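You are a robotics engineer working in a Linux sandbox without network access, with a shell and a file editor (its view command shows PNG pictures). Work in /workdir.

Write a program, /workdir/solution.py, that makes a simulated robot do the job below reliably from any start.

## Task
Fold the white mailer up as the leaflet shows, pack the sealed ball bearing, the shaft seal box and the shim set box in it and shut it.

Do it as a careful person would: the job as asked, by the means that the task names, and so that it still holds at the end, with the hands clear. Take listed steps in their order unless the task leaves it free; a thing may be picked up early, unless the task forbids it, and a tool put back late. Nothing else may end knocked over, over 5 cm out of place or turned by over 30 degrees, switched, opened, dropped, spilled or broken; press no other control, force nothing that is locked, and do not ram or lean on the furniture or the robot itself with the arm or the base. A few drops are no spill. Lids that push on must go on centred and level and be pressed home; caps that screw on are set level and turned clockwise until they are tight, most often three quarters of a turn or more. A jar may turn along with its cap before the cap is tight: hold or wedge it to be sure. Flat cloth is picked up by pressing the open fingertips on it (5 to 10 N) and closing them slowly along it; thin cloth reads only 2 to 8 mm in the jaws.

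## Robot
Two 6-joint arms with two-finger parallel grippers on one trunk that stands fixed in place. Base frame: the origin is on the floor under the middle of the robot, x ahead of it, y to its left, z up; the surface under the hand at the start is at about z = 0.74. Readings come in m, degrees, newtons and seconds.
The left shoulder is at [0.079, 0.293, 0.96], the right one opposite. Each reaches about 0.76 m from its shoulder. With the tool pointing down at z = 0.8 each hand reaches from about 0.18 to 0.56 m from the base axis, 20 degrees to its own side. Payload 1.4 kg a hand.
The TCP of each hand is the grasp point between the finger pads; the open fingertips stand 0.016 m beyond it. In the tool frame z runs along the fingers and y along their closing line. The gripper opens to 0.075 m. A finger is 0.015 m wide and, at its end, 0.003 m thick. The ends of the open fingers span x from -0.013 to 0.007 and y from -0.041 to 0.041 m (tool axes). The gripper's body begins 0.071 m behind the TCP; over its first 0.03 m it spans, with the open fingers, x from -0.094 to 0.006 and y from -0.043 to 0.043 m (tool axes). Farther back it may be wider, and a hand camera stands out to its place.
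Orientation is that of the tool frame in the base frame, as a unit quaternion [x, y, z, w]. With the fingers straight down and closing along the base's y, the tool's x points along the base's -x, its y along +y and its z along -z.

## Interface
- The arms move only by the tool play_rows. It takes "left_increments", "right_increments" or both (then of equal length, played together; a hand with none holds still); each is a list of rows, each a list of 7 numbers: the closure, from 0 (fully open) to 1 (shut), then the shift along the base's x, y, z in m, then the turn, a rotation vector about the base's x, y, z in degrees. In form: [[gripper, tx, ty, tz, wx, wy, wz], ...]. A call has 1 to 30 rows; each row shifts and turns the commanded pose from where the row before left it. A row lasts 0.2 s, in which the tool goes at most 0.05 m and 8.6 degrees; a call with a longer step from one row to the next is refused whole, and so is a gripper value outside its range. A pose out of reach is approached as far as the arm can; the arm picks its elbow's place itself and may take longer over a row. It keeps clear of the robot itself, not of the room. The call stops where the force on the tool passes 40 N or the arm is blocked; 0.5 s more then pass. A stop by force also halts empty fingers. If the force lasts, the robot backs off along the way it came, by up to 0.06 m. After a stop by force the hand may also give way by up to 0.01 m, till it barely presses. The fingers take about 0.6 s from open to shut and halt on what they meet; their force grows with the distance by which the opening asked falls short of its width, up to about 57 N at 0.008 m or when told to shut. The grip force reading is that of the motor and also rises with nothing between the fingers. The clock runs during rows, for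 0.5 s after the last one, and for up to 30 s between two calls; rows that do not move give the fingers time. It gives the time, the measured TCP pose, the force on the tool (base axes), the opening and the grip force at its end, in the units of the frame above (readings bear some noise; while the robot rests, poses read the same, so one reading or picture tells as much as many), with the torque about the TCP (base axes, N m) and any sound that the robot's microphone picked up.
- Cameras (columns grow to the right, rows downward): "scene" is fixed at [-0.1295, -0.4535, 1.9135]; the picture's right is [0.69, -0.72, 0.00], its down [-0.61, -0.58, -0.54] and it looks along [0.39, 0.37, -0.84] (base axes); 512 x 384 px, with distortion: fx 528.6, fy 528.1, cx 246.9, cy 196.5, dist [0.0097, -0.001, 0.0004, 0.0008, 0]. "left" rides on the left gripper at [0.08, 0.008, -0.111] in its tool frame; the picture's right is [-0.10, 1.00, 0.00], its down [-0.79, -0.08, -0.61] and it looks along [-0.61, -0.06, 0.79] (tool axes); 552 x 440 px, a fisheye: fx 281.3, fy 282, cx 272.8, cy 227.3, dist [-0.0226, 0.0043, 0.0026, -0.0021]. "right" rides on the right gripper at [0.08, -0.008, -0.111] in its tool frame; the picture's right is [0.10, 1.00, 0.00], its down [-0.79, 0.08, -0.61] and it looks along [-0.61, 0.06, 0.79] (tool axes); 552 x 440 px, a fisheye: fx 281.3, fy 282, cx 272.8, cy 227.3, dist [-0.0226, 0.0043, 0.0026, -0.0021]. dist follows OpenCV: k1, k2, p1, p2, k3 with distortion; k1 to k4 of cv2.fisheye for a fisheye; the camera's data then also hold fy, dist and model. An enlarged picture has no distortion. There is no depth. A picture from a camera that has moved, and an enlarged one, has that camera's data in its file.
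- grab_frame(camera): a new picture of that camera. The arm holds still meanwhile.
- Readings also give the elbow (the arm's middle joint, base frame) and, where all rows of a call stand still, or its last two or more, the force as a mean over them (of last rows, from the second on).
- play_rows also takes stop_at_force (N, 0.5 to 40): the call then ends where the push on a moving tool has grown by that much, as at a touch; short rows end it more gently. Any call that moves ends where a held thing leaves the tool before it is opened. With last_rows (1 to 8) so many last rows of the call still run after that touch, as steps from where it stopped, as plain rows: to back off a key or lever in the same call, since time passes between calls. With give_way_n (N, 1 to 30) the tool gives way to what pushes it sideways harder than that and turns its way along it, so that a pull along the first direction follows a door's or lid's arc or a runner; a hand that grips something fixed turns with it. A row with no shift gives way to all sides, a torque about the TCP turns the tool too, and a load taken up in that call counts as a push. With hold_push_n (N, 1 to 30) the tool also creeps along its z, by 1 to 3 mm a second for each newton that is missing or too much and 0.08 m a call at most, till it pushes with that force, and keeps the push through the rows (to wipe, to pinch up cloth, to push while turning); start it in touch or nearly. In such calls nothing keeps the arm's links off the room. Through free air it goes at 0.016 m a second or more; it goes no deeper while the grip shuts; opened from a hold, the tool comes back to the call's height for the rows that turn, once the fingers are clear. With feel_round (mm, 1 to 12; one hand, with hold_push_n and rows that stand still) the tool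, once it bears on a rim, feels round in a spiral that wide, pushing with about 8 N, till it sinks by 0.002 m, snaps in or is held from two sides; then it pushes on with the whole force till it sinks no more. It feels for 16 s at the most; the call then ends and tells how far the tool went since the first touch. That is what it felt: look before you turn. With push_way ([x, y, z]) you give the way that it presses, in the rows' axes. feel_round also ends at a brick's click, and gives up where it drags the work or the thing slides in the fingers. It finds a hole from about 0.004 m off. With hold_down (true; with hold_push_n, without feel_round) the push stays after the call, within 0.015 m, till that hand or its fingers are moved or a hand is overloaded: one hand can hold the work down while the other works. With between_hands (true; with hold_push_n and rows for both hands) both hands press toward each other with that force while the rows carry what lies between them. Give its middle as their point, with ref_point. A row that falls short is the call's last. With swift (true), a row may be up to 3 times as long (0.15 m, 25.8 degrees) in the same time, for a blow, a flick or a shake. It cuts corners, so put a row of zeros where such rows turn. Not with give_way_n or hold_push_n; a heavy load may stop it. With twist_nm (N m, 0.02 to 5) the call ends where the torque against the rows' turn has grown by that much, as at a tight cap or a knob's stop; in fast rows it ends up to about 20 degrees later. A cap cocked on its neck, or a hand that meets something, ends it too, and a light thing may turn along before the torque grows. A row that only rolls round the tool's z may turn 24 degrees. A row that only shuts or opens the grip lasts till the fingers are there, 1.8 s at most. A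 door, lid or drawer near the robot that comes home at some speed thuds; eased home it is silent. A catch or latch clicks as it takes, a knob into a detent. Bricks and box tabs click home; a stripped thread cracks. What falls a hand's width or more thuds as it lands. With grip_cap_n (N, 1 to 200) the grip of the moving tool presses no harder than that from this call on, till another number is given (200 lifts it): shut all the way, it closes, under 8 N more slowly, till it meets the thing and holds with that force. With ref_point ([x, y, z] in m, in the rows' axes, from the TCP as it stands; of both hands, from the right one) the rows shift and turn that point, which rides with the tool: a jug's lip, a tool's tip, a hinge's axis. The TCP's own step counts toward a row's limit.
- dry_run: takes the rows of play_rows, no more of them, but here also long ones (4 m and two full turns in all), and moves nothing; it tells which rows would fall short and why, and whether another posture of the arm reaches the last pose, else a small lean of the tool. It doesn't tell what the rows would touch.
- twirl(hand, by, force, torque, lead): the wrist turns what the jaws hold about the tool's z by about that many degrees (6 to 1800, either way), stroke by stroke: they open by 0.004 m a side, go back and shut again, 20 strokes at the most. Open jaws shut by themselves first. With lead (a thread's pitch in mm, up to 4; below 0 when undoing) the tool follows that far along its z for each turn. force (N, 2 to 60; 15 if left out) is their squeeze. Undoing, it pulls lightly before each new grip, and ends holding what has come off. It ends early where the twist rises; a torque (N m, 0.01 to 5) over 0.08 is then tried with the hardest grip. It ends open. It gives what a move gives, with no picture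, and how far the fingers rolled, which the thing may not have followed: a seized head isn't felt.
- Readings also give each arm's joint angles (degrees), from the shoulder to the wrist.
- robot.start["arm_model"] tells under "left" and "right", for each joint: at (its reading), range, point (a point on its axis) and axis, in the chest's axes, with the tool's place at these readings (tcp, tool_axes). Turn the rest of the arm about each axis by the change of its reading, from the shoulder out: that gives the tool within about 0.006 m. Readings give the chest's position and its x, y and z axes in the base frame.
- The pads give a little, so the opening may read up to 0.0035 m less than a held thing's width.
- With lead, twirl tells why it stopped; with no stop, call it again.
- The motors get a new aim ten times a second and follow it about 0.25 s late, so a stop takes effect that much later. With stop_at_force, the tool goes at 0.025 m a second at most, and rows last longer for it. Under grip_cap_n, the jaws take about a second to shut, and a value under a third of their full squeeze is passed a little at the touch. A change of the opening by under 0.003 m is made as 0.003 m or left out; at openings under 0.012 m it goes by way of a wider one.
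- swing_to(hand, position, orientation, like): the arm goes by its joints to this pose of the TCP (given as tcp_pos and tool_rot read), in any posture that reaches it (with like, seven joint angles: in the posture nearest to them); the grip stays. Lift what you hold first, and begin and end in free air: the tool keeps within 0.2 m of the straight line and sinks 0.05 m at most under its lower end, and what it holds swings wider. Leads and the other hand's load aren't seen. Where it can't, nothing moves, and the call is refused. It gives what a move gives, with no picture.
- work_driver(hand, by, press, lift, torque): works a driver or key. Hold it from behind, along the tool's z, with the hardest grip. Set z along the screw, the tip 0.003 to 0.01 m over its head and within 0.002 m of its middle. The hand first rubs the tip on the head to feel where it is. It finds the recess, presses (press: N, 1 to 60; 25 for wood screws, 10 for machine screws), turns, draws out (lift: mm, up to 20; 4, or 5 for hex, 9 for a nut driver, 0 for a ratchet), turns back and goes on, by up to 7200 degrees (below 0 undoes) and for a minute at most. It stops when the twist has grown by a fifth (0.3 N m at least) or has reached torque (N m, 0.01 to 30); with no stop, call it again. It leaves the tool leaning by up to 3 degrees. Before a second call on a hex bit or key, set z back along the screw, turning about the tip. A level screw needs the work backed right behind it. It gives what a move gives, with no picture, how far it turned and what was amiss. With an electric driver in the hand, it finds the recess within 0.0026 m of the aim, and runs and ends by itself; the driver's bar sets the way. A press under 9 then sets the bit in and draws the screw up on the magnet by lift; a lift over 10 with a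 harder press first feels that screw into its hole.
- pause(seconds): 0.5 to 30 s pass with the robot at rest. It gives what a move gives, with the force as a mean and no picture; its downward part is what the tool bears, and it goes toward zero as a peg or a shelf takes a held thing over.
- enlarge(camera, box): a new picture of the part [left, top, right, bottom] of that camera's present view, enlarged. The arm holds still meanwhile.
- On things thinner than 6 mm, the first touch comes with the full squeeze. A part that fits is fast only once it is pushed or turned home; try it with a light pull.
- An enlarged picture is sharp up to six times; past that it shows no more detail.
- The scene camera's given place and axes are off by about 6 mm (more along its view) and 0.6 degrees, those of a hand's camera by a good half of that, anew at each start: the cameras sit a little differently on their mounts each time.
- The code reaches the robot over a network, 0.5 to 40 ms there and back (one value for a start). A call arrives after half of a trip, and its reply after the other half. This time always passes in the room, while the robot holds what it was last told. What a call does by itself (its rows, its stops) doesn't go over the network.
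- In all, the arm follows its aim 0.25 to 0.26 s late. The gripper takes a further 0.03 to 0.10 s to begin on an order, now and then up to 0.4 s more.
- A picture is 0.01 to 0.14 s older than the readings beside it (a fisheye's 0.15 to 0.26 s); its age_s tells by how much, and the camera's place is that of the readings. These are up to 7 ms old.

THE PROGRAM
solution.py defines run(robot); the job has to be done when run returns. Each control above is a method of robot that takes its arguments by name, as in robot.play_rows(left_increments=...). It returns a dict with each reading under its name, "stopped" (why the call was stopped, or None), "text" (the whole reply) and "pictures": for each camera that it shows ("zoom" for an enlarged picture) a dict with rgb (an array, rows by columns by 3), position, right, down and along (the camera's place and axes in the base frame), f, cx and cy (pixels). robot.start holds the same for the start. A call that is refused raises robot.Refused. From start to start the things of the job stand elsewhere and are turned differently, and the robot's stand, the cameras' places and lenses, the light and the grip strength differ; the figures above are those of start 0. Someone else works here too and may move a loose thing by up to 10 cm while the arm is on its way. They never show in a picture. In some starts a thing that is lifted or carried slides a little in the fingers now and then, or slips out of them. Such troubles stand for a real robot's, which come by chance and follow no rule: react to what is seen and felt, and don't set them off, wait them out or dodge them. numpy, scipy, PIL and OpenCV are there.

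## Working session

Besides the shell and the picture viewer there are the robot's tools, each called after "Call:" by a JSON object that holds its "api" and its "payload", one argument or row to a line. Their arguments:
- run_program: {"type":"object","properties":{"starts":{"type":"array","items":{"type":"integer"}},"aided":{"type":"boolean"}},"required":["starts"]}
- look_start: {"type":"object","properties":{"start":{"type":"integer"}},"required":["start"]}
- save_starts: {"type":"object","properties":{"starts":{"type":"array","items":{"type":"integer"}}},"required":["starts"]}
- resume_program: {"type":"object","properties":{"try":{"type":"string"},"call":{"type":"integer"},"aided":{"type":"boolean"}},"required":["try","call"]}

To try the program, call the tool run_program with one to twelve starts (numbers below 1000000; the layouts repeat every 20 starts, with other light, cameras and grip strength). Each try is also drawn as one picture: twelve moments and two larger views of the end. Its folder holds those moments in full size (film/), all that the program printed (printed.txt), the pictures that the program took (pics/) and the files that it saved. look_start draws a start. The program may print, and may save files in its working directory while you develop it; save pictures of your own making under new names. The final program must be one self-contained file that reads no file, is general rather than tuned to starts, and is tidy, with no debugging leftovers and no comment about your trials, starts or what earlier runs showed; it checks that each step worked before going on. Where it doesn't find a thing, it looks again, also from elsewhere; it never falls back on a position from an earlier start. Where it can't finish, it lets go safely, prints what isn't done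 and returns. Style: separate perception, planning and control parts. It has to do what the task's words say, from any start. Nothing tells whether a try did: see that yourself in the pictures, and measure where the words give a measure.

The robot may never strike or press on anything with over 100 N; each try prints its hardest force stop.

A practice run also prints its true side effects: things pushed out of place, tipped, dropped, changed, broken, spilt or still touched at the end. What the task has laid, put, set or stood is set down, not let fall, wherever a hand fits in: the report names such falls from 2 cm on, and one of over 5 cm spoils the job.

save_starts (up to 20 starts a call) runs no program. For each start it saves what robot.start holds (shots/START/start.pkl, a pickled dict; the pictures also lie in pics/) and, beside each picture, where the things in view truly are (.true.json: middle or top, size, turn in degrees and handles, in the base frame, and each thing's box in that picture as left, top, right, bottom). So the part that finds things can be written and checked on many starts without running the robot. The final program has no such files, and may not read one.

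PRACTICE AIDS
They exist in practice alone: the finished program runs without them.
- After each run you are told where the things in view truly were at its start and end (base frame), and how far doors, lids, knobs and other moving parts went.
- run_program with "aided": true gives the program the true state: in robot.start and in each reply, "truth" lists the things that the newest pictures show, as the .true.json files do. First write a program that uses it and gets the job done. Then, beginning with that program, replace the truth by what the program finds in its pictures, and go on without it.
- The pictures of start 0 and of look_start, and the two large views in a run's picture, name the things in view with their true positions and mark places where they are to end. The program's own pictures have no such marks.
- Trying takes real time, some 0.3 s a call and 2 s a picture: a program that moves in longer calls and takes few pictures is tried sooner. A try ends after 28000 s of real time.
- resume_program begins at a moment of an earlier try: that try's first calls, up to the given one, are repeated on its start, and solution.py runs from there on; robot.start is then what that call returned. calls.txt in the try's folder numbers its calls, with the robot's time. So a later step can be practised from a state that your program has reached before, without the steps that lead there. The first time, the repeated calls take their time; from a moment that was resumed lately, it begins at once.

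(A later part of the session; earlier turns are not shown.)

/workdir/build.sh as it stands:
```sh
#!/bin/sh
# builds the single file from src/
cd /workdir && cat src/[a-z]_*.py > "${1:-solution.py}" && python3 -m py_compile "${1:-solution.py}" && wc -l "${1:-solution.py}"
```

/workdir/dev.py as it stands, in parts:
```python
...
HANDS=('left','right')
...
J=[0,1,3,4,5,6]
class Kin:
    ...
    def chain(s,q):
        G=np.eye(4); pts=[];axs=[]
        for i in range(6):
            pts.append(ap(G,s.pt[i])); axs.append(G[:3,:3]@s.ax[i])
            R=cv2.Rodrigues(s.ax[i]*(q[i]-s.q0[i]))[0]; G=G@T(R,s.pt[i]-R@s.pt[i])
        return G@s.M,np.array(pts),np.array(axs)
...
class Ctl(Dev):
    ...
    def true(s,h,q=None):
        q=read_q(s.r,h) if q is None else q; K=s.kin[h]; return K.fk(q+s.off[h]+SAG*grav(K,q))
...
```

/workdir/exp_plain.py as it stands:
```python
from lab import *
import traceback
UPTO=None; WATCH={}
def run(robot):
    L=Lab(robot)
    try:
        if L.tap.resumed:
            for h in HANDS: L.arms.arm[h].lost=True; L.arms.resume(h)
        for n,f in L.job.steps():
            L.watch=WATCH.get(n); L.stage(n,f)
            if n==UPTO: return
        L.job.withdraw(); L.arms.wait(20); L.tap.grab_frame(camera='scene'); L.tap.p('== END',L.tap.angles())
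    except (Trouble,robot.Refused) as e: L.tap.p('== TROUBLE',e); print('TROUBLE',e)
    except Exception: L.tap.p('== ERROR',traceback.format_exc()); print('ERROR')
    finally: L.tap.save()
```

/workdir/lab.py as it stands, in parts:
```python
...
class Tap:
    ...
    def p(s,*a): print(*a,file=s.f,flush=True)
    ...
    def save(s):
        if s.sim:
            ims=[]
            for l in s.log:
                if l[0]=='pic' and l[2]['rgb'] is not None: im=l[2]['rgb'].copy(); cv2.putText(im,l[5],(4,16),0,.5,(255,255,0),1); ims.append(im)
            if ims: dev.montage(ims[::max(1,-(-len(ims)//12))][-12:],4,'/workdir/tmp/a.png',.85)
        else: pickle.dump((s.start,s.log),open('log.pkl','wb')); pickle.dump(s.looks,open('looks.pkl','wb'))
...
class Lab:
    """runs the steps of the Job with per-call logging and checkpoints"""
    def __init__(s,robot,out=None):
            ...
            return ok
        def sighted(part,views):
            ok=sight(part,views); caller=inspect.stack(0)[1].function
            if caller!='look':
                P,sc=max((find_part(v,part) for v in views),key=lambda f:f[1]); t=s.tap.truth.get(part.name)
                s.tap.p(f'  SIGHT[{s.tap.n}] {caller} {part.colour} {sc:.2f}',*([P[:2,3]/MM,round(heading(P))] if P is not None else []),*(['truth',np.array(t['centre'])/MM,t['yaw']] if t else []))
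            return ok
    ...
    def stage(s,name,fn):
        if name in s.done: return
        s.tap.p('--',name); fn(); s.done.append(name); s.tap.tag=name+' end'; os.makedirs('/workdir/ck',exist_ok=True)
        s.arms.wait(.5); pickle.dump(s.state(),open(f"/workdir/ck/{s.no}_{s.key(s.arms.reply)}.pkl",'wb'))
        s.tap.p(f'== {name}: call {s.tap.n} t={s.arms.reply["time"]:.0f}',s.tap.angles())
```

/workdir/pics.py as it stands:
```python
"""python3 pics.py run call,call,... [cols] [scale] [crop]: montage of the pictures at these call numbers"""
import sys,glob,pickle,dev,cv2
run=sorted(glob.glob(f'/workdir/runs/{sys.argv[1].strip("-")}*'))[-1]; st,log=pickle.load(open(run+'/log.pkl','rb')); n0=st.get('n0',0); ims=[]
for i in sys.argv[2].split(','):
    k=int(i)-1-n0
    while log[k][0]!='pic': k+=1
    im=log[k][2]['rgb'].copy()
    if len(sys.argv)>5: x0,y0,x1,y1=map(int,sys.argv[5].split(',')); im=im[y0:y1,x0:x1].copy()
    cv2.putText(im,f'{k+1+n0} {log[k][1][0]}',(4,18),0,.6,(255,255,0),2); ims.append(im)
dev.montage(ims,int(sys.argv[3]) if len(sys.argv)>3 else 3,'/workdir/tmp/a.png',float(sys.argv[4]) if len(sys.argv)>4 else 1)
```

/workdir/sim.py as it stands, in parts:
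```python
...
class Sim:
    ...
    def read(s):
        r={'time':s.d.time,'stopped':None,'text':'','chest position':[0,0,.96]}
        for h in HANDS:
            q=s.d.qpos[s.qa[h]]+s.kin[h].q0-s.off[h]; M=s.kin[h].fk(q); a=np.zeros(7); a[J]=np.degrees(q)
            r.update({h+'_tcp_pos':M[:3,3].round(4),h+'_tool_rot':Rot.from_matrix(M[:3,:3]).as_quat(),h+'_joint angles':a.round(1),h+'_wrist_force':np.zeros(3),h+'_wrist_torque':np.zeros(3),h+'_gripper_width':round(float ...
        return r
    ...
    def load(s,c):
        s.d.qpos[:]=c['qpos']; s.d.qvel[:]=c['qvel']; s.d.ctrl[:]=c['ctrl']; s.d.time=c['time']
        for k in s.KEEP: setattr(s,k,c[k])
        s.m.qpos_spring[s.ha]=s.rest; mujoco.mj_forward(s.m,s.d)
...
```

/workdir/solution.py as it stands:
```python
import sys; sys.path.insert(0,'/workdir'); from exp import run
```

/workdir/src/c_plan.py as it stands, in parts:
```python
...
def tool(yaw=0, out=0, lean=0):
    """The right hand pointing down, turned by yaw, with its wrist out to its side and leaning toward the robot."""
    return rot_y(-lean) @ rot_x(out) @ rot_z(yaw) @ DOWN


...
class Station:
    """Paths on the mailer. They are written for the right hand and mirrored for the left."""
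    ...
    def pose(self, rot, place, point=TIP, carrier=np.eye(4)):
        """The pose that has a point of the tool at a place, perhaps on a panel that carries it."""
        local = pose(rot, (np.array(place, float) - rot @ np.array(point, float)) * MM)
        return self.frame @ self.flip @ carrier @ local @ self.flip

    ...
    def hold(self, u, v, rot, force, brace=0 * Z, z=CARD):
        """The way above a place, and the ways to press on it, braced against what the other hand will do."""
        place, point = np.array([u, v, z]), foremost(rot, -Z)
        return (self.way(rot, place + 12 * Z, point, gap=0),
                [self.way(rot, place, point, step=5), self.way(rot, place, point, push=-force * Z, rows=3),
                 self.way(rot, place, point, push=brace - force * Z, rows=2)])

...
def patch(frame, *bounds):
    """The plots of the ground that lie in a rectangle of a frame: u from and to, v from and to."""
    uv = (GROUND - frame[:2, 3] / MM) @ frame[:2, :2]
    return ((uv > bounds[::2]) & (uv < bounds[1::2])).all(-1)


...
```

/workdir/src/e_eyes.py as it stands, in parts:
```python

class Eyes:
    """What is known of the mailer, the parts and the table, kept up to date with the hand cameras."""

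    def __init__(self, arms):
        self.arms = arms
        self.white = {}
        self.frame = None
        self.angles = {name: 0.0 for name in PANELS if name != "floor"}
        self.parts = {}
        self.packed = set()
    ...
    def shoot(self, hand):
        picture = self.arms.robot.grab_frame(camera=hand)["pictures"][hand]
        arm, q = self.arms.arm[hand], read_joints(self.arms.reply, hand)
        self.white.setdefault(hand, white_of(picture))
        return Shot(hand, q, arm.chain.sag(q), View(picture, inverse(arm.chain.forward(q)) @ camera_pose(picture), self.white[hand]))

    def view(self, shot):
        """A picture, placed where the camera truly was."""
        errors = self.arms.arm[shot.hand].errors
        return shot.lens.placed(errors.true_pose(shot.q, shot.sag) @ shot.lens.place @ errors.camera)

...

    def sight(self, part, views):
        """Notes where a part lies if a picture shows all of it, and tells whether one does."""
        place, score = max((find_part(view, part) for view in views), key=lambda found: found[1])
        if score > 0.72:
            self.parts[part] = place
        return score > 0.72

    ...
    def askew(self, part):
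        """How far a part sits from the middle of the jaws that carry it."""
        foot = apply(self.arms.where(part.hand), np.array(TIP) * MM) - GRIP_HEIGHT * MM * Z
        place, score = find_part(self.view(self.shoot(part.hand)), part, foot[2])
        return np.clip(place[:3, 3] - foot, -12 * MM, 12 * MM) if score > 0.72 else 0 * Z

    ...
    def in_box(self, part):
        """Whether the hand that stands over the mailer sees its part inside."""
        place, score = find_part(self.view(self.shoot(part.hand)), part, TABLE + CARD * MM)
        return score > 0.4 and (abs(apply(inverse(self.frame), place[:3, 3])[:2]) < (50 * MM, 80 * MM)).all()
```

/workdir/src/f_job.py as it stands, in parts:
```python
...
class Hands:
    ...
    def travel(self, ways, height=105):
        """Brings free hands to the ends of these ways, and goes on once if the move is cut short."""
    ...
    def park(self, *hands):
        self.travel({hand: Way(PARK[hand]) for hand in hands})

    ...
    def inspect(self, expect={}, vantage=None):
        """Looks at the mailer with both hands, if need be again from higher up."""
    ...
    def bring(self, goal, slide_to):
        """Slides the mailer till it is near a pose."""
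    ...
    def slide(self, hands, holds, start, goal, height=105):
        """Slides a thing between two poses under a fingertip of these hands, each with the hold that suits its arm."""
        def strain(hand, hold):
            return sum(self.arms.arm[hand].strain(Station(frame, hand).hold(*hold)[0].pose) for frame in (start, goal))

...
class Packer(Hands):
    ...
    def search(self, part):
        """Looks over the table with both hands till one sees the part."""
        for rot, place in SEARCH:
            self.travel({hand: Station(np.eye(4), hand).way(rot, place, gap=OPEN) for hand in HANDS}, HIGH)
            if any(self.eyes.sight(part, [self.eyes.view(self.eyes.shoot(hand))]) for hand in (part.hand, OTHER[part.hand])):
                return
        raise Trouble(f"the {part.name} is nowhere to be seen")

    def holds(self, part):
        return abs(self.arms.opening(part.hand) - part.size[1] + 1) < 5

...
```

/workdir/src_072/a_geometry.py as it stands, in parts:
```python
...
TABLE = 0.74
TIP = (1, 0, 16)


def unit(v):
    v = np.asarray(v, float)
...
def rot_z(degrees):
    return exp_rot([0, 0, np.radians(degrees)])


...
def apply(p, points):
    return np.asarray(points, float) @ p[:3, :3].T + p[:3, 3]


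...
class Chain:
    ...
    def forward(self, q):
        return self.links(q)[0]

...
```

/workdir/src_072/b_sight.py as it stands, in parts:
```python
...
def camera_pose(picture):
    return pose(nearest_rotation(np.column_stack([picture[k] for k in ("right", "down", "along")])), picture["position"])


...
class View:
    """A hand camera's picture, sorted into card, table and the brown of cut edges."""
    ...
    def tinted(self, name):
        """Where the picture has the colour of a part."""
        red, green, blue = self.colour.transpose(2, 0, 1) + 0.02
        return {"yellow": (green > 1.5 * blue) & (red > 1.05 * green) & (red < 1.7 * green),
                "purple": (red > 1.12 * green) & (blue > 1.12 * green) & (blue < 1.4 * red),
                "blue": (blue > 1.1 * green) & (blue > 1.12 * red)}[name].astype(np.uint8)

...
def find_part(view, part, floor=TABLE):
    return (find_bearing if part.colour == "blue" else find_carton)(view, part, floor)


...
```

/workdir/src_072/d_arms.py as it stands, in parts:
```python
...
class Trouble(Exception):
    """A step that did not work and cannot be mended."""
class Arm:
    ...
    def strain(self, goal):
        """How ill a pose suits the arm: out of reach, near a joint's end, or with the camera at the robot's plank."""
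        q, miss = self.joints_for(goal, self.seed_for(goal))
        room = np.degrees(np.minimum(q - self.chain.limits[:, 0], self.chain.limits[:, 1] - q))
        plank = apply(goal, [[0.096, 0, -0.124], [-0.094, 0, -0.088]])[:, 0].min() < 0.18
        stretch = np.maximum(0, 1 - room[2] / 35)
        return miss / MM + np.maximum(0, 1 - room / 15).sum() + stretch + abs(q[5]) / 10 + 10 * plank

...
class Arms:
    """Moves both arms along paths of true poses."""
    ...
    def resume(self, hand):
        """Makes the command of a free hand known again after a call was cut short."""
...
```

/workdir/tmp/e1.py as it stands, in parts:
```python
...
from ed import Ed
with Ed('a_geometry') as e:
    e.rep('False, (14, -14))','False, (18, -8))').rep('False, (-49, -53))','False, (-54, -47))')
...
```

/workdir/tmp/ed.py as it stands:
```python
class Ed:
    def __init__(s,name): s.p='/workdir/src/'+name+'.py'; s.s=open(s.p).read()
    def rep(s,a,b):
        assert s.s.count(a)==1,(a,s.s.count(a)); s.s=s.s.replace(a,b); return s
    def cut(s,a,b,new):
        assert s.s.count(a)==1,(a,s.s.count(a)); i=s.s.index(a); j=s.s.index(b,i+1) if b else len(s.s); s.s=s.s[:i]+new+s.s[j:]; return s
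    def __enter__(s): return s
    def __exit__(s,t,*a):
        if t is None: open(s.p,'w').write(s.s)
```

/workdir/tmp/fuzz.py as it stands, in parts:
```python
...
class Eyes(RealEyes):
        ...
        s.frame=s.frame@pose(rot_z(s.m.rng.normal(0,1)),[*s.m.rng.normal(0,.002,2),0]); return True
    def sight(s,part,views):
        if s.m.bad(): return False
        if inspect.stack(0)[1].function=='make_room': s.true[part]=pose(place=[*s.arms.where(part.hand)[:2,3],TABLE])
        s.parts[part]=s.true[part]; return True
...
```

Call:
{"api": "resume_program", "payload": {
  "try": "072_start34",
  "call": 313,
  "aided": true
}}

```text
start 34: the program ran to its end; ended at 655 s after 54 calls; force stops 0; side effects: none; picture: runs/074_start34/film.png
truly, at the start (base frame, m): white mailer middle [0.28, -0.091, 0.741], turned -120.0 degrees; sealed ball bearing middle [0.501, 0.244, 0.75], turned -80.0 degrees; white mailer inside top [0.283, -0.093, 0.743], turned -120.0 degrees; shaft seal box middle [0.474, -0.355, 0.749], turned 36.0 degrees; shim set box middle [0.283, -0.357, 0.748], turned -31.0 degrees; white mailer left front ear middle [0.261, 0.061, 0.741], turned to -0.0 degrees (shut 90.0, open 0.0); white mailer left outer wall middle [0.345, 0.022, 0.741], turned to 0.0 degrees (shut 90.0, open 0.0); white mailer left wall top middle [0.362, 0.052, 0.741], turned to 0.0 degrees (shut 90.0, open 0.0); white mailer front wall middle [0.2, -0.045, 0.741], turned to 0.0 degrees (shut 90.0, open 0.0); white mailer left inner wall middle [0.379, 0.082, 0.741], turned to 0.0 degrees (shut 90.0, open 0.0); white mailer left back ear middle [0.42, -0.03, 0.741], turned to 0.0 degrees (shut 90.0, open 0.0); white mailer right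 back ear middle [0.299, -0.243, 0.741], turned to 0.0 degrees (shut 90.0, open 0.0); white mailer back wall middle [0.361, -0.137, 0.741], turned to -0.0 degrees (shut 90.0, open 0.0); white mailer right lid wing middle [0.386, -0.279, 0.741], turned to 0.0 degrees (shut 90.0, open 0.0); white mailer right wall top middle [0.198, -0.234, 0.741], turned to 0.0 degrees (shut 90.0, open 0.0); white mailer right outer wall middle [0.215, -0.204, 0.741], turned to 0.0 degrees (shut 90.0, open 0.0)
truly, at the end (base frame, m): white mailer middle [0.382, 0.002, 0.741], turned -90.0 degrees; sealed ball bearing middle [0.501, 0.244, 0.75], turned -80.0 degrees; white mailer inside top [0.386, 0.002, 0.743], turned -90.0 degrees; shaft seal box middle [0.474, -0.355, 0.749], turned 36.0 degrees; shim set box middle [0.212, -0.303, 0.748], turned -31.0 degrees; head bolt middle [0.495, 0.42, 0.769], turned 90.0 degrees; head bolt middle [0.445, 0.42, 0.769], turned 90.0 degrees; head bolt middle [0.395, 0.42, 0.769], turned 90.0 degrees; head bolt middle [0.345, 0.42, 0.769], turned 90.0 degrees; white mailer left lid wing middle [0.5, 0.112, 0.831], turned to 0.2 degrees (shut 90.0, open 0.0); head bolt middle [0.295, 0.42, 0.769], turned 90.0 degrees; white mailer right lid wing middle [0.493, -0.103, 0.845], turned to 41.0 degrees (shut 90.0, open 0.0); valve plate middle [0.475, 0.55, 0.749], turned -90.0 degrees; white mailer left wall top middle [0.382, 0.097, 0.804], turned to 91.4 degrees (shut 90.0, open 0.0); white mailer left back ear middle [0.417, 0.097, 0.772], turned to 89.5 degrees (shut 90.0, open 0.0); white mailer right wall top middle [0.382, -0.093, 0.804], turned to 91.6 degrees (shut 90.0, open 0.0)
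truly, parts that move: white mailer left front ear turns from 90 (shut) to 0 (open) degrees: -0 at the start, -29 to 152.6 on the way, 89.5 at the end; white mailer left outer wall turns from 90 (shut) to 0 (open) degrees: 0 at the start, -7.7 to 90.4 on the way, 89.6 at the end; white mailer left wall top turns from 90 (shut) to 0 (open) degrees: 0 at the start, -0.2 to 98.1 on the way, 91.4 at the end; white mailer front wall turns from 90 (shut) to 0 (open) degrees: 0 at the start, 0 to 147.4 on the way, 89.2 at the end; white mailer left inner wall turns from 90 (shut) to 0 (open) degrees: 0 at the start, 0 to 99.7 on the way, 87.9 at the end; white mailer left back ear turns from 90 (shut) to 0 (open) degrees: 0 at the start, -32.2 to 150.6 on the way, 89.5 at the end; white mailer right back ear turns from 90 (shut) to 0 (open) degrees: 0 at the start, -35.9 to 151.7 on the way, 89.5 at the end; white mailer back wall turns from 90 (shut) to 0 (open) degrees: -0 at the start, -0 to 148.8 on the way, 89 at the end
TROUBLE the shim set box is nowhere to be seen
```

```bash
cd /workdir && sed 's/REACH.*//' runs/073_start45/log.txt | cut -c1-150 | head -24; echo;  sed 's/REACH.*//' runs/074_start34/log.txt | cut -c1-190 | grep -v genexpr | head -34; python3 pics.py 074_start34 320,330,345,355,358,360 3 .7
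```

```text
-- pack the shim set box
[318] travel l(-71,333,220) e(-0,0,-0) w75 BW=89 FW=89 LBE=90 LFE=90 LIW=89 LOW=90 LWT=90 L=-62 RBE=90 RFE=90 RIW=88 RLW=39 ROW=90 RWT=91 box=386,5,0,
[319] travel r(190,-250,62) e(-1,-1,1) w75  
  SIGHT[321] close_in yellow 0.90 [ 561. -249.] -25 truth [ 567. -254.  748.] -25.0
[322] close_in:164 r(192,-250,30) e(0,1,0) w75 
  SIGHT[323] close_in yellow 0.91 [ 579. -163.] -28 truth [ 586. -167.  748.] -28.0
[324] travel l(-72,333,219) e(-1,-0,-1) w75  
[325] travel r(212,-163,35) e(-0,3,2) w0  
[327] slide:129 r(211,-166,20) e(-1,-0,-1) w0 
[328] slide:130 r(156,-287,21) e(-1,-3,1) w0 
  LOOK[332] True m318 q0.35 at 378,11,y-2 off -8,6,y-0.0  0.8s
[333] travel l(43,240,189) e(-0,-1,-1) w75 r(61,-259,190) e(0,-0,-0) w75 
  SIGHT[334] <genexpr> yellow 0.89 [ 516. -282.] -29 truth [ 525. -286.  748.] -29.0
[335] travel l(-70,333,219) e(-0,2,-1) w75  
[336] travel r(148,-288,63) e(1,-0,2) w75 
  SIGHT[340] close_in yellow 0.88 [ 521. -282.] -29 truth [ 525. -286.  748.] -29.0
[341] close_in:164 r(153,-288,31) e(-0,-1,1) w75 
  SIGHT[342] close_in yellow 0.92 [ 518. -280.] -29 truth [ 525. -286.  748.] -29.0
[343] close_in:164 r(151,-286,7) e(0,0,1) w75 
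[344] pick:212 r(150,-286,7) e(0,-0,1) w39 
[345] carry:221 r(152,-286,34) e(2,0,-0) w39 
[346] carry:221 r(3,-41,88) e(-0,1,0) w39 set=2,-41,88
  ASKEW[347] yellow 0.83 [-4. -0.  0.]
[348] carry:221 r(6,-41,11) e(-1,0,2) w39 set=4,-39,12

-- pack the shim set box
[316] travel l(-55,338,220) e(1,-2,0) w75 BW=89 FW=89 LBE=90 LFE=90 LIW=88 LOW=90 LWT=91 L=-63 RBE=90 RFE=90 RIW=88 RLW=41 ROW=90 RWT=92 box=382,2,0,y0,t0 ez=31 
[317] travel r(-105,-350,32) e(-2,0,0) w0  
[321] slide:129 r(-97,-356,10) e(6,-6,-9) w0 
[322] slide:130 r(-33,-341,8) e(23,-5,-11) w0 
  LOOK[326] True m325 q0.34 at 377,4,y-0 off -5,2,y-0.1  0.8s
[327] travel l(57,246,192) e(4,0,2) w75 r(54,-255,190) e(0,-0,0) w75 
[330] travel l(141,182,197) e(-2,-4,-3) w75 r(144,-194,200) e(1,-0,-0) w75 
[333] travel l(-66,264,190) e(1,-1,0) w75 r(-66,-274,188) e(1,0,-2) w75 
[335] travel l(-55,340,219) e(2,-0,-1) w75  
[336] travel r(-175,-304,30) e(-1,1,0) w0  
  NOTE 340 ["right hand out of reach, approached as far as the arm can: row 1 (row 1: the arm would meet the robot's body; short by 0.004 m and 0.0 degrees)"] []
  NOTE 341 ["right hand out of reach, approached as far as the arm can: row 1 (row 1: the arm would meet the robot's body; short by 0.004 m and 0.0 degrees)"] []
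  NOTE 342 ["right hand out of reach, approached as far as the arm can: row 1 (row 1: the arm would meet the robot's body; short by 0.004 m and 0.0 degrees)"] []
[343] slide:129 r(-176,-301,27) e(-2,4,9) w0 
[343] slide:129 r(-176,-301,27) e(-2,4,9) w0 
[343] slide:129 r(-176,-301,27) e(-2,4,9) w0 
[343] slide:129 r(-176,-301,27) e(-2,4,9) w0 
[344] slide:130 r(-34,-295,25) e(20,4,7) w0 
  LOOK[349] True m315 q0.35 at 376,5,y-0 off -6,3,y-0.1  0.7s
[350] travel l(53,247,187) e(-0,2,-3) w75 r(54,-254,191) e(0,1,1) w75 
[353] travel l(142,184,200) e(-1,-1,0) w75 r(144,-190,200) e(0,5,0) w75 
[356] travel l(-67,263,188) e(0,-2,-2) w75 r(-64,-275,190) e(2,-0,-0) w75 
[359] travel l(-119,275,150) e(-3,-0,0) w75 r(-117,-284,150) e(-1,1,0) w75 
[362] travel l(22,114,221) e(-1,-1,1) w75 r(25,-125,223) e(1,0,3) w75 
[365] travel l(101,330,158) e(-3,4,-2) w75 r(104,-340,162) e(-0,-5,2) w75 
== TROUBLE the shim set box is nowhere to be seen
```

View /workdir/tmp/a.png

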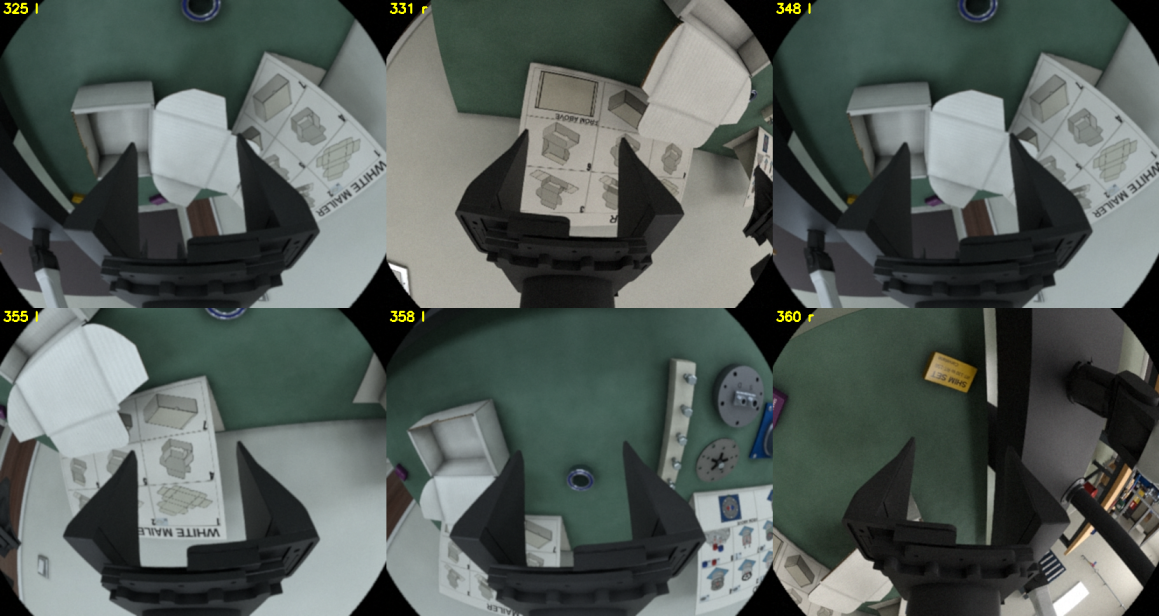

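```bash
cd /workdir && sed -n '/^def white_of/,/^def read_at/p;/^class View/,/def placed/p;/def tinted/,/^class Outline/p' src/b_sight.py; grep -E "SIGHT\[(334|357|360)\]" runs/074_start34/log.txt; cat > tmp/t1.py <<'E'
import sys; sys.path.insert(0,'/workdir')
from lab import *
st,log=pickle.load(open('runs/074_start34/log.pkl','rb')); n0=st['n0']; c=pickle.load(open('ck/34_565.3_68.pkl','rb'))
pic=log[360-1-n0][2]; v=View(pic,camera_pose(pic),c['eyes']['white']['right'])
print(c['eyes']['white'], pic['rgb'][75:80,240:243].reshape(-1,3).mean(0), v.tinted('yellow').sum(), find_part(v,PARTS[0]))
arms=Arms(type('R',(),{'start':st})); arm=arms.arm['right']; arm.__dict__.update(c['arms']['right'])
start=pose(place=[.206,-.302,TABLE+.0144]); goal=pose(place=[.323,-.295,TABLE+.0144])
keys=[(yaw,out,lean) for yaw in (-20, 20, 60, 95) for out in (0, 25, 45) for lean in (-10, 12, 35)]
R=sorted((round(sum(arm.strain(Station(f,'right').hold(*h)[0].pose) for f in (start,goal)),2),k,apply(Station(start,'right').hold(*h)[0].pose,np.array([[96,0,-124],[-94,43,-88],[-94,-43,-88],[7,43,-88],[7,-43,-88]])*MM)[:,0].min().round(3)) for k,h in zip(keys,PART_HOLDS))
print([(float(a),b,float(c)) for a,b,c in R[:8]])
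E
python3 tmp/t1.py
```

```text
def white_of(picture):
    """The colour that white card has in a camera."""
    low = picture["rgb"].min(2)
    return np.median(picture["rgb"][low >= np.percentile(low, 90)], 0).astype(np.float32)


def read_at(image, pixels):
class View:
    """A hand camera's picture, sorted into card, table and the brown of cut edges."""

    def __init__(self, picture, place, white):
        self.place = place
        self.focal = np.array([picture["f"], picture.get("fy", picture["f"])])
        self.centre = np.array([picture["cx"], picture["cy"]])
        self.fisheye = picture["dist"] if picture.get("model") == "fisheye" else None
        self.colour = cv2.GaussianBlur(picture["rgb"].astype(np.float32), (0, 0), 0.7) / white
        red, green, blue = self.colour.transpose(2, 0, 1)
        high, low = self.colour.max(2), self.colour.min(2)
        self.light = (red + blue) / 2
        self.table = ((green - red > 0.07 * (green + red) + 0.01) & (green > blue)).astype(np.float32)
        self.card = ((high - low < 0.14 * high) & (low > 0.42)).astype(np.float32) * (1 - self.table)
        self.brown = cv2.morphologyEx(np.maximum(red - blue, 0) * (red > green), cv2.MORPH_TOPHAT, np.ones((13, 13)))
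        self.near_brown = cv2.dilate((self.brown > 0.09).astype(np.float32), np.ones((5, 5)))

    def placed(self, place):
    def tinted(self, name):
        """Where the picture has the colour of a part."""
        red, green, blue = self.colour.transpose(2, 0, 1) + 0.02
        return {"yellow": (green > 1.5 * blue) & (red > 1.05 * green) & (red < 1.7 * green),
                "purple": (red > 1.12 * green) & (blue > 1.12 * green) & (blue < 1.4 * red),
                "blue": (blue > 1.1 * green) & (blue > 1.12 * red)}[name].astype(np.uint8)

    def project(self, points):
        """The pixels of points in the base frame."""
        x = apply(inverse(self.place), points)
        if self.fisheye is None:
            return x[..., :2] / np.maximum(x[..., 2:], 1e-3) * self.focal + self.centre
        radius = np.linalg.norm(x[..., :2], axis=-1, keepdims=True) + 1e-12
        angle = np.minimum(np.arctan2(radius, x[..., 2:]), 1.5)
        bent = angle * np.polyval([*self.fisheye[::-1], 1], angle ** 2)
        return x[..., :2] / radius * bent * self.focal + self.centre

    def from_above(self, image, xs, ys, z):
        """An image laid out on a level plane, with a row for each x and a column for each y."""
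        grid = np.stack([*np.meshgrid(xs, ys, indexing="ij"), np.full((len(xs), len(ys)), z)], -1)
        return cv2.remap(image, self.project(grid).astype(np.float32), None, cv2.INTER_LINEAR)


class Outline:
  SIGHT[334] <genexpr> yellow 0.73 [ 205. -301.] -31 truth [ 212. -303.  748.] -31.0
  SIGHT[357] <genexpr> yellow 0.70 [ 205. -301.] -30 truth [ 212. -303.  748.] -31.0
  SIGHT[360] <genexpr> yellow 0.55 [ 207. -301.] -30 truth [ 212. -303.  748.] -31.0
{'left': array([168., 178., 178.], dtype=float32), 'right': array([180., 178., 169.], dtype=float32)} [162. 139.  86.] 2984 (array([[ 1.,  1.,  0.,  0.],
       [-1.,  1.,  0., -0.],
       [ 0.,  0.,  1.,  1.],
       [ 0.,  0.,  0.,  1.]]), np.float64(0.5497151601585754))
[(0.67, (95, 0, -10), 0.171), (0.9, (95, 25, -10), 0.176), (10.02, (-20, 25, -10), 0.138), (10.05, (-20, 45, -10), 0.135), (10.16, (-20, 45, 12), 0.091), (10.16, (20, 25, -10), 0.136), (10.17, (20, 45, -10), 0.136), (10.21, (20, 0, -10), 0.136)]
```

```bash
cd /workdir && python3 - <<'E'
import sys; sys.path.insert(0,'tmp')
from ed import Ed
with Ed('d_arms') as e:
    e.rep('''or with the camera at the robot's plank."""''','''or with the hand at the robot's plank."""''')
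    e.rep('''        plank = apply(goal, [[0.096, 0, -0.124], [-0.094, 0, -0.088]])[:, 0].min() < 0.18
''','''        plank = max(0, PLANK - apply(self.chain.forward(q), HAND_CORNERS)[:, 0].min())
''')
    e.rep("return miss / MM + np.maximum(0, 1 - room / 15).sum() + stretch + abs(q[5]) / 10 + 10 * plank","return (miss + plank) / MM + np.maximum(0, 1 - room / 15).sum() + stretch + abs(q[5]) / 10")
with Ed('a_geometry') as e:
    e.rep("TIP = (1, 0, 16)\n","""TIP = (1, 0, 16)
HAND_CORNERS = np.array([(96, 0, -124), (7, 43, -88), (7, -43, -88), (-94, 43, -88), (-94, -43, -88)]) * MM
PLANK = 0.18
""")
with Ed('c_plan') as e:
    e.rep("for lean in (-10, 12, 35)]","for lean in (-25, -8, 12, 35)]")
with Ed('e_eyes') as e:
    e.rep('''    def sight(self, part, views):
        """Notes where a part lies if a picture shows all of it, and tells whether one does."""''','''    def sight(self, part, views, least=WHOLE):
        """Notes where a part lies if a picture shows that much of it, and tells whether one does."""''')
    e.rep('''        if score > 0.72:
            self.parts[part] = place
        return score > 0.72''','''        if score > least:
            self.parts[part] = place
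        return score > least''')
    e.rep("if score > 0.72 else","if score > WHOLE else")
    e.rep("return score > 0.4 and","return score > PARTLY and")
    e.rep("\nclass Eyes:","# How well the outline of a part fits when it is seen whole, and in part.\nWHOLE, PARTLY = 0.72, 0.4\n\n\nclass Eyes:")
with Ed('f_job') as e:
    e.cut('''        """Looks over the table with both hands till one sees the part."""''',"    def holds(self, part):",'''        """Looks over the table with both hands till one sees the part whole. At the last, some of it will do."""
        views = []
        for rot, place in SEARCH:
            self.travel({hand: Station(np.eye(4), hand).way(rot, place, gap=OPEN) for hand in HANDS}, HIGH)
            views += [self.eyes.view(self.eyes.shoot(hand)) for hand in (part.hand, OTHER[part.hand])]
            if self.eyes.sight(part, views[-2:]):
                return
        if not self.eyes.sight(part, views[::2], PARTLY):
            raise Trouble(f"the {part.name} is nowhere to be seen")

''')
E
head -8 src/e_eyes.py; python3 tmp/t1.py | tail -1 | cut -c1-50; cat > tmp/t2.py <<'E'
import sys,subprocess,json,glob,pickle
src=sys.argv[1]
for _f in sorted(glob.glob(f'/workdir/{src}/[a-z]_*.py')): exec(compile(open(_f).read(),_f,'exec'),globals())
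out=[]
for k in range(20):
    st=pickle.load(open(f'shots/{k}/start.pkl','rb')); arms=Arms(type('R',(),{'start':st})); T={}
    for f in glob.glob(f'/workdir/shots/{k}/pics/*.true.json'):
        d=json.load(open(f)); T.update({t['name']:t for t in (d if isinstance(d,list) else d['things'])})
    t=T['white mailer']; start=pose(rot_z(t['yaw']+90),[*t['centre'][:2],TABLE]); goal=pose(place=[.32,0,TABLE]); s=f'{k}:'
    for hand in HANDS:
        c=min((sum(arms.arm[hand].strain(Station(f,hand).hold(*p,tool(yaw),5)[0].pose) for f in (start,goal)),p[0],yaw) for p in [(-10,-140),(45,-140),(95,-122)] for yaw in (-20,20,60))
        s+=f'{c[1]},{c[2]}({c[0]:.0f}) '
    print(s)
E
python3 tmp/t2.py src > tmp/n.txt & python3 tmp/t2.py src_072 > tmp/o.txt; wait; diff tmp/o.txt tmp/n.txt
```

```text
# How well the outline of a part fits when it is seen whole, and in part.
WHOLE, PARTLY = 0.72, 0.4


class Eyes:
    """What is known of the mailer, the parts and the table, kept up to date with the hand cameras."""

[(0.18, (60, 45, -10), 0.209), (0.23, (95, 0, 12),
```

```bash
cd /workdir && tail -5 tmp/n.txt | tr '\n' ' '; sed -i '1s/^/\n/' src/e_eyes.py; sed -i 's/def sighted(part,views):/def sighted(part,views,*a):/; s/ok=sight(part,views); caller/ok=sight(part,views,*a); caller/' lab.py; sed -i 's/def sight(s,part,views):/def sight(s,part,views,least=0):/' tmp/fuzz.py; python3 tmp/fuzz.py 14 15 .05 | tail -4
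cat > exp.py <<'E'
from lab import *
import traceback
def run(robot):
    L=Lab(robot); J=L.job
    try:
        for h in HANDS: L.arms.arm[h].lost=True; L.arms.resume(h)
        L.stage('pack the shim set box',partial(J.pack,PARTS[0]))
        # bearing beside the wing, then the tray over it
        top=(20-CARD)*MM*Z; J.park('right')
        J.slide(['left'],PART_HOLDS[16:20],pose(place=L.eyes.parts.pop(PARTS[2])[:3,3]+top),pose(place=np.array([.52,.19,TABLE])+top),HIGH); J.inspect()
        J.bring(pose(place=[0,.06,0])@L.eyes.frame,J.tow)
        L.stage('x bearing',partial(J.pack,PARTS[2]))
    except (Trouble,robot.Refused) as e: L.tap.p('== TROUBLE',e); print('TROUBLE',e)
    except Exception: L.tap.p('== ERROR',traceback.format_exc()); print('ERROR')
    finally: L.tap.save()
E
```

```text
15:95,20(0) 95,20(0)  16:95,60(0) 95,20(0)  17:95,20(0) 95,20(0)  18:95,20(0) -10,60(0)  19:95,20(0) 95,20(0)  The mailer is packed and shut.
14 311 calls 796 s 6
The mailer is packed and shut.
15 346 calls 847 s 9
```

Call:
{"api": "resume_program", "payload": {
  "try": "072_start34",
  "call": 313,
  "aided": true
}}

```text
start 34: the program ran to its end; ended at 936 s after 196 calls; force stops 0; side effects: none; picture: runs/075_start34/film.png
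truly, at the start (base frame, m): white mailer middle [0.28, -0.091, 0.741], turned -120.0 degrees; sealed ball bearing middle [0.501, 0.244, 0.75], turned -80.0 degrees; white mailer inside top [0.283, -0.093, 0.743], turned -120.0 degrees; shaft seal box middle [0.474, -0.355, 0.749], turned 36.0 degrees; shim set box middle [0.283, -0.357, 0.748], turned -31.0 degrees; white mailer left front ear middle [0.261, 0.061, 0.741], turned to -0.0 degrees (shut 90.0, open 0.0); white mailer left outer wall middle [0.345, 0.022, 0.741], turned to 0.0 degrees (shut 90.0, open 0.0); white mailer left wall top middle [0.362, 0.052, 0.741], turned to 0.0 degrees (shut 90.0, open 0.0); white mailer front wall middle [0.2, -0.045, 0.741], turned to 0.0 degrees (shut 90.0, open 0.0); white mailer left inner wall middle [0.379, 0.082, 0.741], turned to 0.0 degrees (shut 90.0, open 0.0); white mailer left back ear middle [0.42, -0.03, 0.741], turned to 0.0 degrees (shut 90.0, open 0.0); white mailer right back ear middle [0.299, -0.243, 0.741], turned to 0.0 degrees (shut 90.0, open 0.0); white mailer back wall middle [0.361, -0.137, 0.741], turned to -0.0 degrees (shut 90.0, open 0.0); white mailer right lid wing middle [0.386, -0.279, 0.741], turned to 0.0 degrees (shut 90.0, open 0.0); white mailer right wall top middle [0.198, -0.234, 0.741], turned to 0.0 degrees (shut 90.0, open 0.0); white mailer right outer wall middle [0.215, -0.204, 0.741], turned to 0.0 degrees (shut 90.0, open 0.0)
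truly, at the end (base frame, m): white mailer middle [0.386, 0.058, 0.741], turned -91.0 degrees; sealed ball bearing middle [0.385, 0.109, 0.753], turned -115.0 degrees; white mailer inside top [0.39, 0.058, 0.743], turned -91.0 degrees; shaft seal box middle [0.474, -0.355, 0.749], turned 36.0 degrees; shim set box middle [0.39, 0.017, 0.751], turned -2.0 degrees; white mailer right lid wing middle [0.494, -0.049, 0.845], turned to 41.0 degrees (shut 90.0, open 0.0); white mailer left lid wing middle [0.505, 0.166, 0.831], turned to 0.2 degrees (shut 90.0, open 0.0); white mailer right wall top middle [0.384, -0.037, 0.804], turned to 91.5 degrees (shut 90.0, open 0.0); white mailer left wall top middle [0.388, 0.153, 0.804], turned to 91.4 degrees (shut 90.0, open 0.0); white mailer right back ear middle [0.418, -0.038, 0.772], turned to 89.5 degrees (shut 90.0, open 0.0); white mailer left back ear middle [0.422, 0.153, 0.772], turned to 89.5 degrees (shut 90.0, open 0.0); white mailer right outer wall middle [0.384, -0.04, 0.773], turned to 89.6 degrees (shut 90.0, open 0.0); white mailer right inner wall middle [0.384, -0.033, 0.773], turned to 87.8 degrees (shut 90.0, open 0.0); white mailer left outer wall middle [0.388, 0.157, 0.773], turned to 89.6 degrees (shut 90.0, open 0.0); white mailer left inner wall middle [0.387, 0.149, 0.773], turned to 88.0 degrees (shut 90.0, open 0.0); white mailer lid middle [0.502, 0.056, 0.831], turned to -63.3 degrees (shut 90.0, open 0.0)
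truly, parts that move: white mailer left front ear turns from 90 (shut) to 0 (open) degrees: -0 at the start, -0 to 89.5 on the way, 89.5 at the end; white mailer left outer wall turns from 90 (shut) to 0 (open) degrees: 0 at the start, 0 to 89.6 on the way, 89.6 at the end; white mailer left wall top turns from 90 (shut) to 0 (open) degrees: 0 at the start, 0 to 91.4 on the way, 91.4 at the end; white mailer front wall turns from 90 (shut) to 0 (open) degrees: 0 at the start, 0 to 90.4 on the way, 90.3 at the end; white mailer left inner wall turns from 90 (shut) to 0 (open) degrees: 0 at the start, 0 to 88 on the way, 88 at the end; white mailer left back ear turns from 90 (shut) to 0 (open) degrees: 0 at the start, 0 to 89.5 on the way, 89.5 at the end; white mailer right back ear turns from 90 (shut) to 0 (open) degrees: 0 at the start, 0 to 89.5 on the way, 89.5 at the end; white mailer back wall turns from 90 (shut) to 0 (open) degrees: -0 at the start, -0 to 89.4 on the way, 89.4 at the end
```

```bash
cd /workdir && sed 's/REACH.*//' runs/075_start34/log.txt | cut -c1-150 | grep -vE "travel|close_in:|pick:" | head -70
```

```text
-- pack the shim set box
  SIGHT[319] close_in yellow 0.67 [ 212. -306.] -30 truth [ 211. -303.  748.] -30.0
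  SIGHT[322] search yellow 0.00 truth [ 211. -303.  748.] -30.0
  SIGHT[325] search yellow 0.00 truth [ 211. -303.  748.] -30.0
  SIGHT[328] search yellow 0.72 [ 204. -301.] -30 truth [ 211. -303.  748.] -30.0
  SIGHT[331] search yellow 0.61 [ 202. -299.] -26 truth [ 211. -303.  748.] -30.0
  SIGHT[334] search yellow 0.00 truth [ 211. -303.  748.] -30.0
  SIGHT[337] search yellow 0.00 truth [ 211. -303.  748.] -30.0
  SIGHT[337] search yellow 0.72 [ 204. -301.] -30 truth [ 211. -303.  748.] -30.0
[343] slide:129 r(-180,-310,19) e(-2,-0,-0) w0 
[344] slide:130 r(-50,-304,19) e(7,-0,0) w0 
  LOOK[348] True m296 q0.33 at 377,6,y0 off -5,4,y0.2  0.7s
  SIGHT[351] search yellow 0.26 [ 364. -304.] -90 truth [ 343. -296.  748.] -30.0
  SIGHT[354] search yellow 0.00 truth [ 343. -296.  748.] -30.0
  SIGHT[357] search yellow 0.87 [ 336. -294.] -30 truth [ 343. -296.  748.] -30.0
  SIGHT[360] close_in yellow 0.91 [ 337. -295.] -30 truth [ 343. -296.  748.] -30.0
  SIGHT[362] close_in yellow 0.92 [ 338. -294.] -29 truth [ 343. -296.  748.] -30.0
[365] carry:224 r(-37,-301,33) e(2,-1,-1) w39 
[366] carry:224 r(3,-41,89) e(1,-0,2) w39 set=5,-41,91
  ASKEW[369] yellow 0.88 [-1.  0.  0.]
[370] carry:224 r(4,-41,12) e(1,-0,2) w39 set=6,-41,14
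[371] put:233 r(4,-41,92) e(2,-1,0) w50 set=6,-41,11
  INBOX[372] yellow True 0.92 [  6. -41.   3.] 
  LOOK[375] True m319 q0.35 at 377,5,y-0 off -5,3,y-0.2  0.6s
== pack the shim set box: call 376 t=673 BW=89 FW=89 LBE=90 LFE=90 LIW=88 LOW=90 LWT=91 L=-63 RBE=90 RFE=90 RIW=88 RLW=41 ROW=90 RWT=92 box=382,2,0,y0
[380] slide:129 l(110,241,9) e(-10,4,-14) w0 
[381] slide:130 l(144,180,11) e(-3,-2,-12) w0 
  LOOK[385] True m307 q0.32 at 376,5,y-0 off -6,3,y-0.0  0.6s
[389] tow:114 r(-64,-40,42) e(-3,-5,0) w30 
[390] pinch:73 r(-63,-39,41) e(-2,-4,-1) w2 box=382,2,1,y0,t0 ez=30 set=5,-41,12
[391] tow:116 r(-64,20,42) e(-2,-5,-0) w2 box=382,60,1,y0,t0
[393] drop_card:69 r(-61,-53,85) e(1,-0,-0) w30 box=383,60,0,y-1,t0 ez=31 set=6,-40,11
  LOOK[396] True m337 q0.38 at 378,63,y-1 off -5,3,y0.2  0.6s
-- x bearing
[402] tow:114 r(-63,-39,41) e(-2,-4,-1) w30 
[403] pinch:73 r(-62,-38,40) e(-0,-3,-2) w2 box=384,60,1,y-1,t0 ez=30 set=6,-40,12
[404] tow:116 r(-59,-90,41) e(2,0,-1) w2 box=385,7,1,y-1,t0
[405] drop_card:69 r(-57,-49,84) e(2,1,1) w30 box=385,7,0,y-1,t0 ez=31 set=6,-40,11
  LOOK[408] True m306 q0.34 at 381,9,y-1 off -4,2,y0.4  0.6s
[412] slide:129 l(131,193,15) e(-8,2,-9) w0 
[413] slide:130 l(181,361,16) e(-0,14,-8) w0 
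  LOOK[417] True m283 q0.32 at 380,10,y-1 off -5,3,y0.4  0.6s
[422] tow:114 r(-63,-37,43) e(-1,-2,1) w29 
[423] pinch:73 r(-61,-36,42) e(0,-1,-0) w2 box=387,7,1,y-1,t0 ez=30 set=6,-40,12
[424] tow:116 r(-66,18,43) e(-1,0,1) w2 box=384,60,1,y-1,t0 set=6,-41,12
[425] drop_card:69 r(-61,-47,87) e(1,3,2) w30 box=384,60,0,y-1,t0 ez=31 set=6,-41,11
  LOOK[428] True m329 q0.36 at 379,62,y-1 off -5,2,y0.0  0.6s
[432] tow:114 r(-63,-38,43) e(-1,-3,1) w30 
[433] pinch:73 r(-62,-36,42) e(-0,-1,-0) w2 box=384,60,1,y-1,t0 ez=30
[434] tow:116 r(-61,-87,42) e(-1,2,0) w2 box=384,7,1,y-1,t0 set=5,-41,12
[435] drop_card:69 r(-62,-45,87) e(1,3,3) w30 box=384,7,0,y-1,t0 ez=31 set=5,-41,11
  LOOK[438] True m317 q0.33 at 379,9,y-1 off -5,2,y-0.0  0.6s
[443] slide:129 l(122,195,3) e(-18,5,-20) w0 
[444] slide:130 l(171,361,6) e(-9,17,-18) w0 
  LOOK[448] True m299 q0.33 at 378,10,y-1 off -6,3,y-0.0  0.6s
[453] tow:114 r(-63,-38,41) e(-2,-3,-1) w30 
[454] pinch:73 r(-62,-36,41) e(-0,-1,-2) w2 box=385,8,1,y-1,t0 ez=30 set=5,-42,12
[455] tow:116 r(-63,15,41) e(-1,-2,-1) w2 box=386,58,1,y-1,t0 set=5,-41,12
[456] drop_card:69 r(-61,-50,84) e(2,2,0) w30 box=386,58,0,y-1,t0 ez=31 set=5,-41,11
  LOOK[459] True m303 q0.35 at 381,60,y-1 off -6,2,y-0.0  0.6s
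  SIGHT[462] search blue 1.00 [578. 400.] 0 truth [591. 397. 750.] -70.0
  SIGHT[468] close_in blue 0.99 [580. 397.] 0 truth [591. 397. 750.] -70.0
  SIGHT[470] close_in blue 0.99 [577. 396.] 0 truth [591. 397. 750.] -70.0
[476] carry:224 l(188,338,23) e(-3,-1,-11) w54 
  NOTE 477 ['stopped in row 8 (left hand): the held thing left the tool; the commanded pose is now the measured one'] []
[477] carry:224 l(46,270,30) e(0,0,0) w19 
  INBOX[480] blue False 0.12 [  62. -298.    3.] 
  LOOK[484] True m306 q0.33 at 381,63,y-1 off -5,5,y-0.1  0.6s
  SIGHT[487] search blue 1.00 [488. 362.] 0 truth [500. 361. 750.] -69.0
  SIGHT[493] close_in blue 0.99 [492. 362.] 0 truth [500. 361. 750.] -69.0
```

```bash
cd /workdir && python3 - <<'E'
import sys; sys.path.insert(0,'tmp')
from ed import Ed
with Ed('f_job') as e:
    e.rep("patch(home, -125, 300, -250, 250)","patch(home, -125, 300, -250, 190)")
    e.rep('''                self.slide([hand], holds, start, goal, HIGH)
''','''                self.slide([hand], holds, start, goal, HIGH)
                self.eyes.parts.pop(part, None)
''')
E
grep -B2 -A2 "force on the tool" runs/072_start56/log.txt | cut -c1-200; for s in 29 41 24 56 62 66 45 34; do echo "S$s: $(grep -c NOTE runs/072_start$s/log.txt) notes;  $(grep -E 'INBOX' runs/072_start$s/log.txt | awk '{printf "%s %s %s; ",$2,$3,$4}') $(grep '== END' runs/072_start$s/log.txt | grep -oE '(T=[0-9]+ box.*)' )"; done; cat runs/072_*/log.txt | grep NOTE | grep -v click | sed -E 's/NOTE [0-9]+//; s/rows? [0-9, ]+//g; s/[0-9]\.[0-9]+ degrees//' | cut -c1-170 | sort | uniq -c | sort -rn | head
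```

```text
[141] start_front_wall:286 r(-91,-56,3) e(0,-2,1) w74 
[142] start_front_wall:287 r(-89,-57,2) e(0,-3,1) w65 box=360,-1,1,y-1,t0
  NOTE 143 ['stopped in row 14 (right hand): the force on the tool passed its limit at 40 N (the readings are from after the stop); the commanded pose is now the measured one'] [('stops so far', '1, t
[143] start_front_wall:288 r(-83,-54,25) e(0,0,0) w55 FW=15 box=362,-1,1,y-1,t0
[144] start_front_wall:289 r(-96,-50,31) e(-7,4,-4) w75 FW=11 box=359,-4,0,y-1,t0 ez=28
S29: 3 notes;  yellow True 0.94; purple True 0.80; blue True 0.82;  T=89 box=362,-1,0,y-5,t0 ez=30 ball=-8,55,13 seal=-7,-6,12 set=-12,-51,11
S41: 4 notes;  yellow True 0.92; purple True 0.79; blue True 0.88;  T=89 box=364,-5,0,y-4,t0 ez=30 ball=-9,51,13 seal=-8,-8,12 set=-10,-54,11
S24: 7 notes;  yellow True 0.93; purple True 0.79; blue True 0.88;  T=89 box=364,0,0,y-6,t0 ez=30 ball=-3,52,13 seal=-9,-15,12 set=-9,-61,11
S56: 6 notes;  yellow True 0.94; purple True 0.75; blue True 0.92;  T=89 box=352,-5,0,y-4,t0 ez=30 ball=-6,51,13 seal=-7,-12,12 set=-11,-58,11
S62: 7 notes;  yellow True 0.92; purple True 0.85; blue False 0.26; blue True 0.80;  T=89 box=367,0,0,y-4,t0 ez=30 ball=-3,55,13 seal=-7,-5,12 set=13,-55,11
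S66: 5 notes;  yellow True 0.90; purple True 0.70; blue True 0.96;  T=89 box=364,-3,0,y-4,t0 ez=30 ball=-3,51,13 seal=-7,-5,12 set=-8,-53,11
S45: 4 notes;   
S34: 9 notes;   
     12    ['stopped in (right hand): the held thing left the tool; the commanded pose is now the measured one'] []
      6    ['stopped in (left hand): the held thing left the tool; the commanded pose is now the measured one'] []
      2    ['stopped in (right hand): the held thing left the tool; the commanded pose is now the measured one'] [('stops so far', '1, the hardest at 40 N')]
      2    ["right hand out of reach, approached as far as the arm can: (: the arm would meet the robot's body; short by 0.021 m and )"] []
      1    ['stopped in (right hand): the force on the tool passed its limit at 40 N (the readings are from after the stop); the commanded pose is now the measured one'] [('stops
      1    ['stopped in (left hand): the held thing left the tool; the commanded pose is now the measured one'] [('stops so far', '1, the hardest at 40 N')]
      1    ["right hand out of reach, approached as far as the arm can: (: the arm would meet the robot's body; short by 0.022 m and )"] []
      1    ["right hand out of reach, approached as far as the arm can: (: the arm would meet the robot's body; short by 0.012 m and )"] []
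      1    ["right hand out of reach, approached as far as the arm can: (: the arm would meet the robot's body; short by 0.008 m and )"] []
      1    ["right hand out of reach, approached as far as the arm can: (: the arm would meet the robot's body; short by 0.007 m and )"] []
```

```bash
cd /workdir && cp exp_plain.py exp.py && ./build.sh && cp solution.py solution_076.py && rm -rf src_076 && cp -r src src_076 && python3 tmp/fuzz.py 0 3 .06 solution.py | tail -8
```

```text
2025 solution.py
The mailer is packed and shut.
0 361 calls 899 s 7
The mailer is packed and shut.
1 371 calls 894 s 7
The mailer is packed and shut.
2 375 calls 922 s 7
The mailer is packed and shut.
3 455 calls 1093 s 7
```

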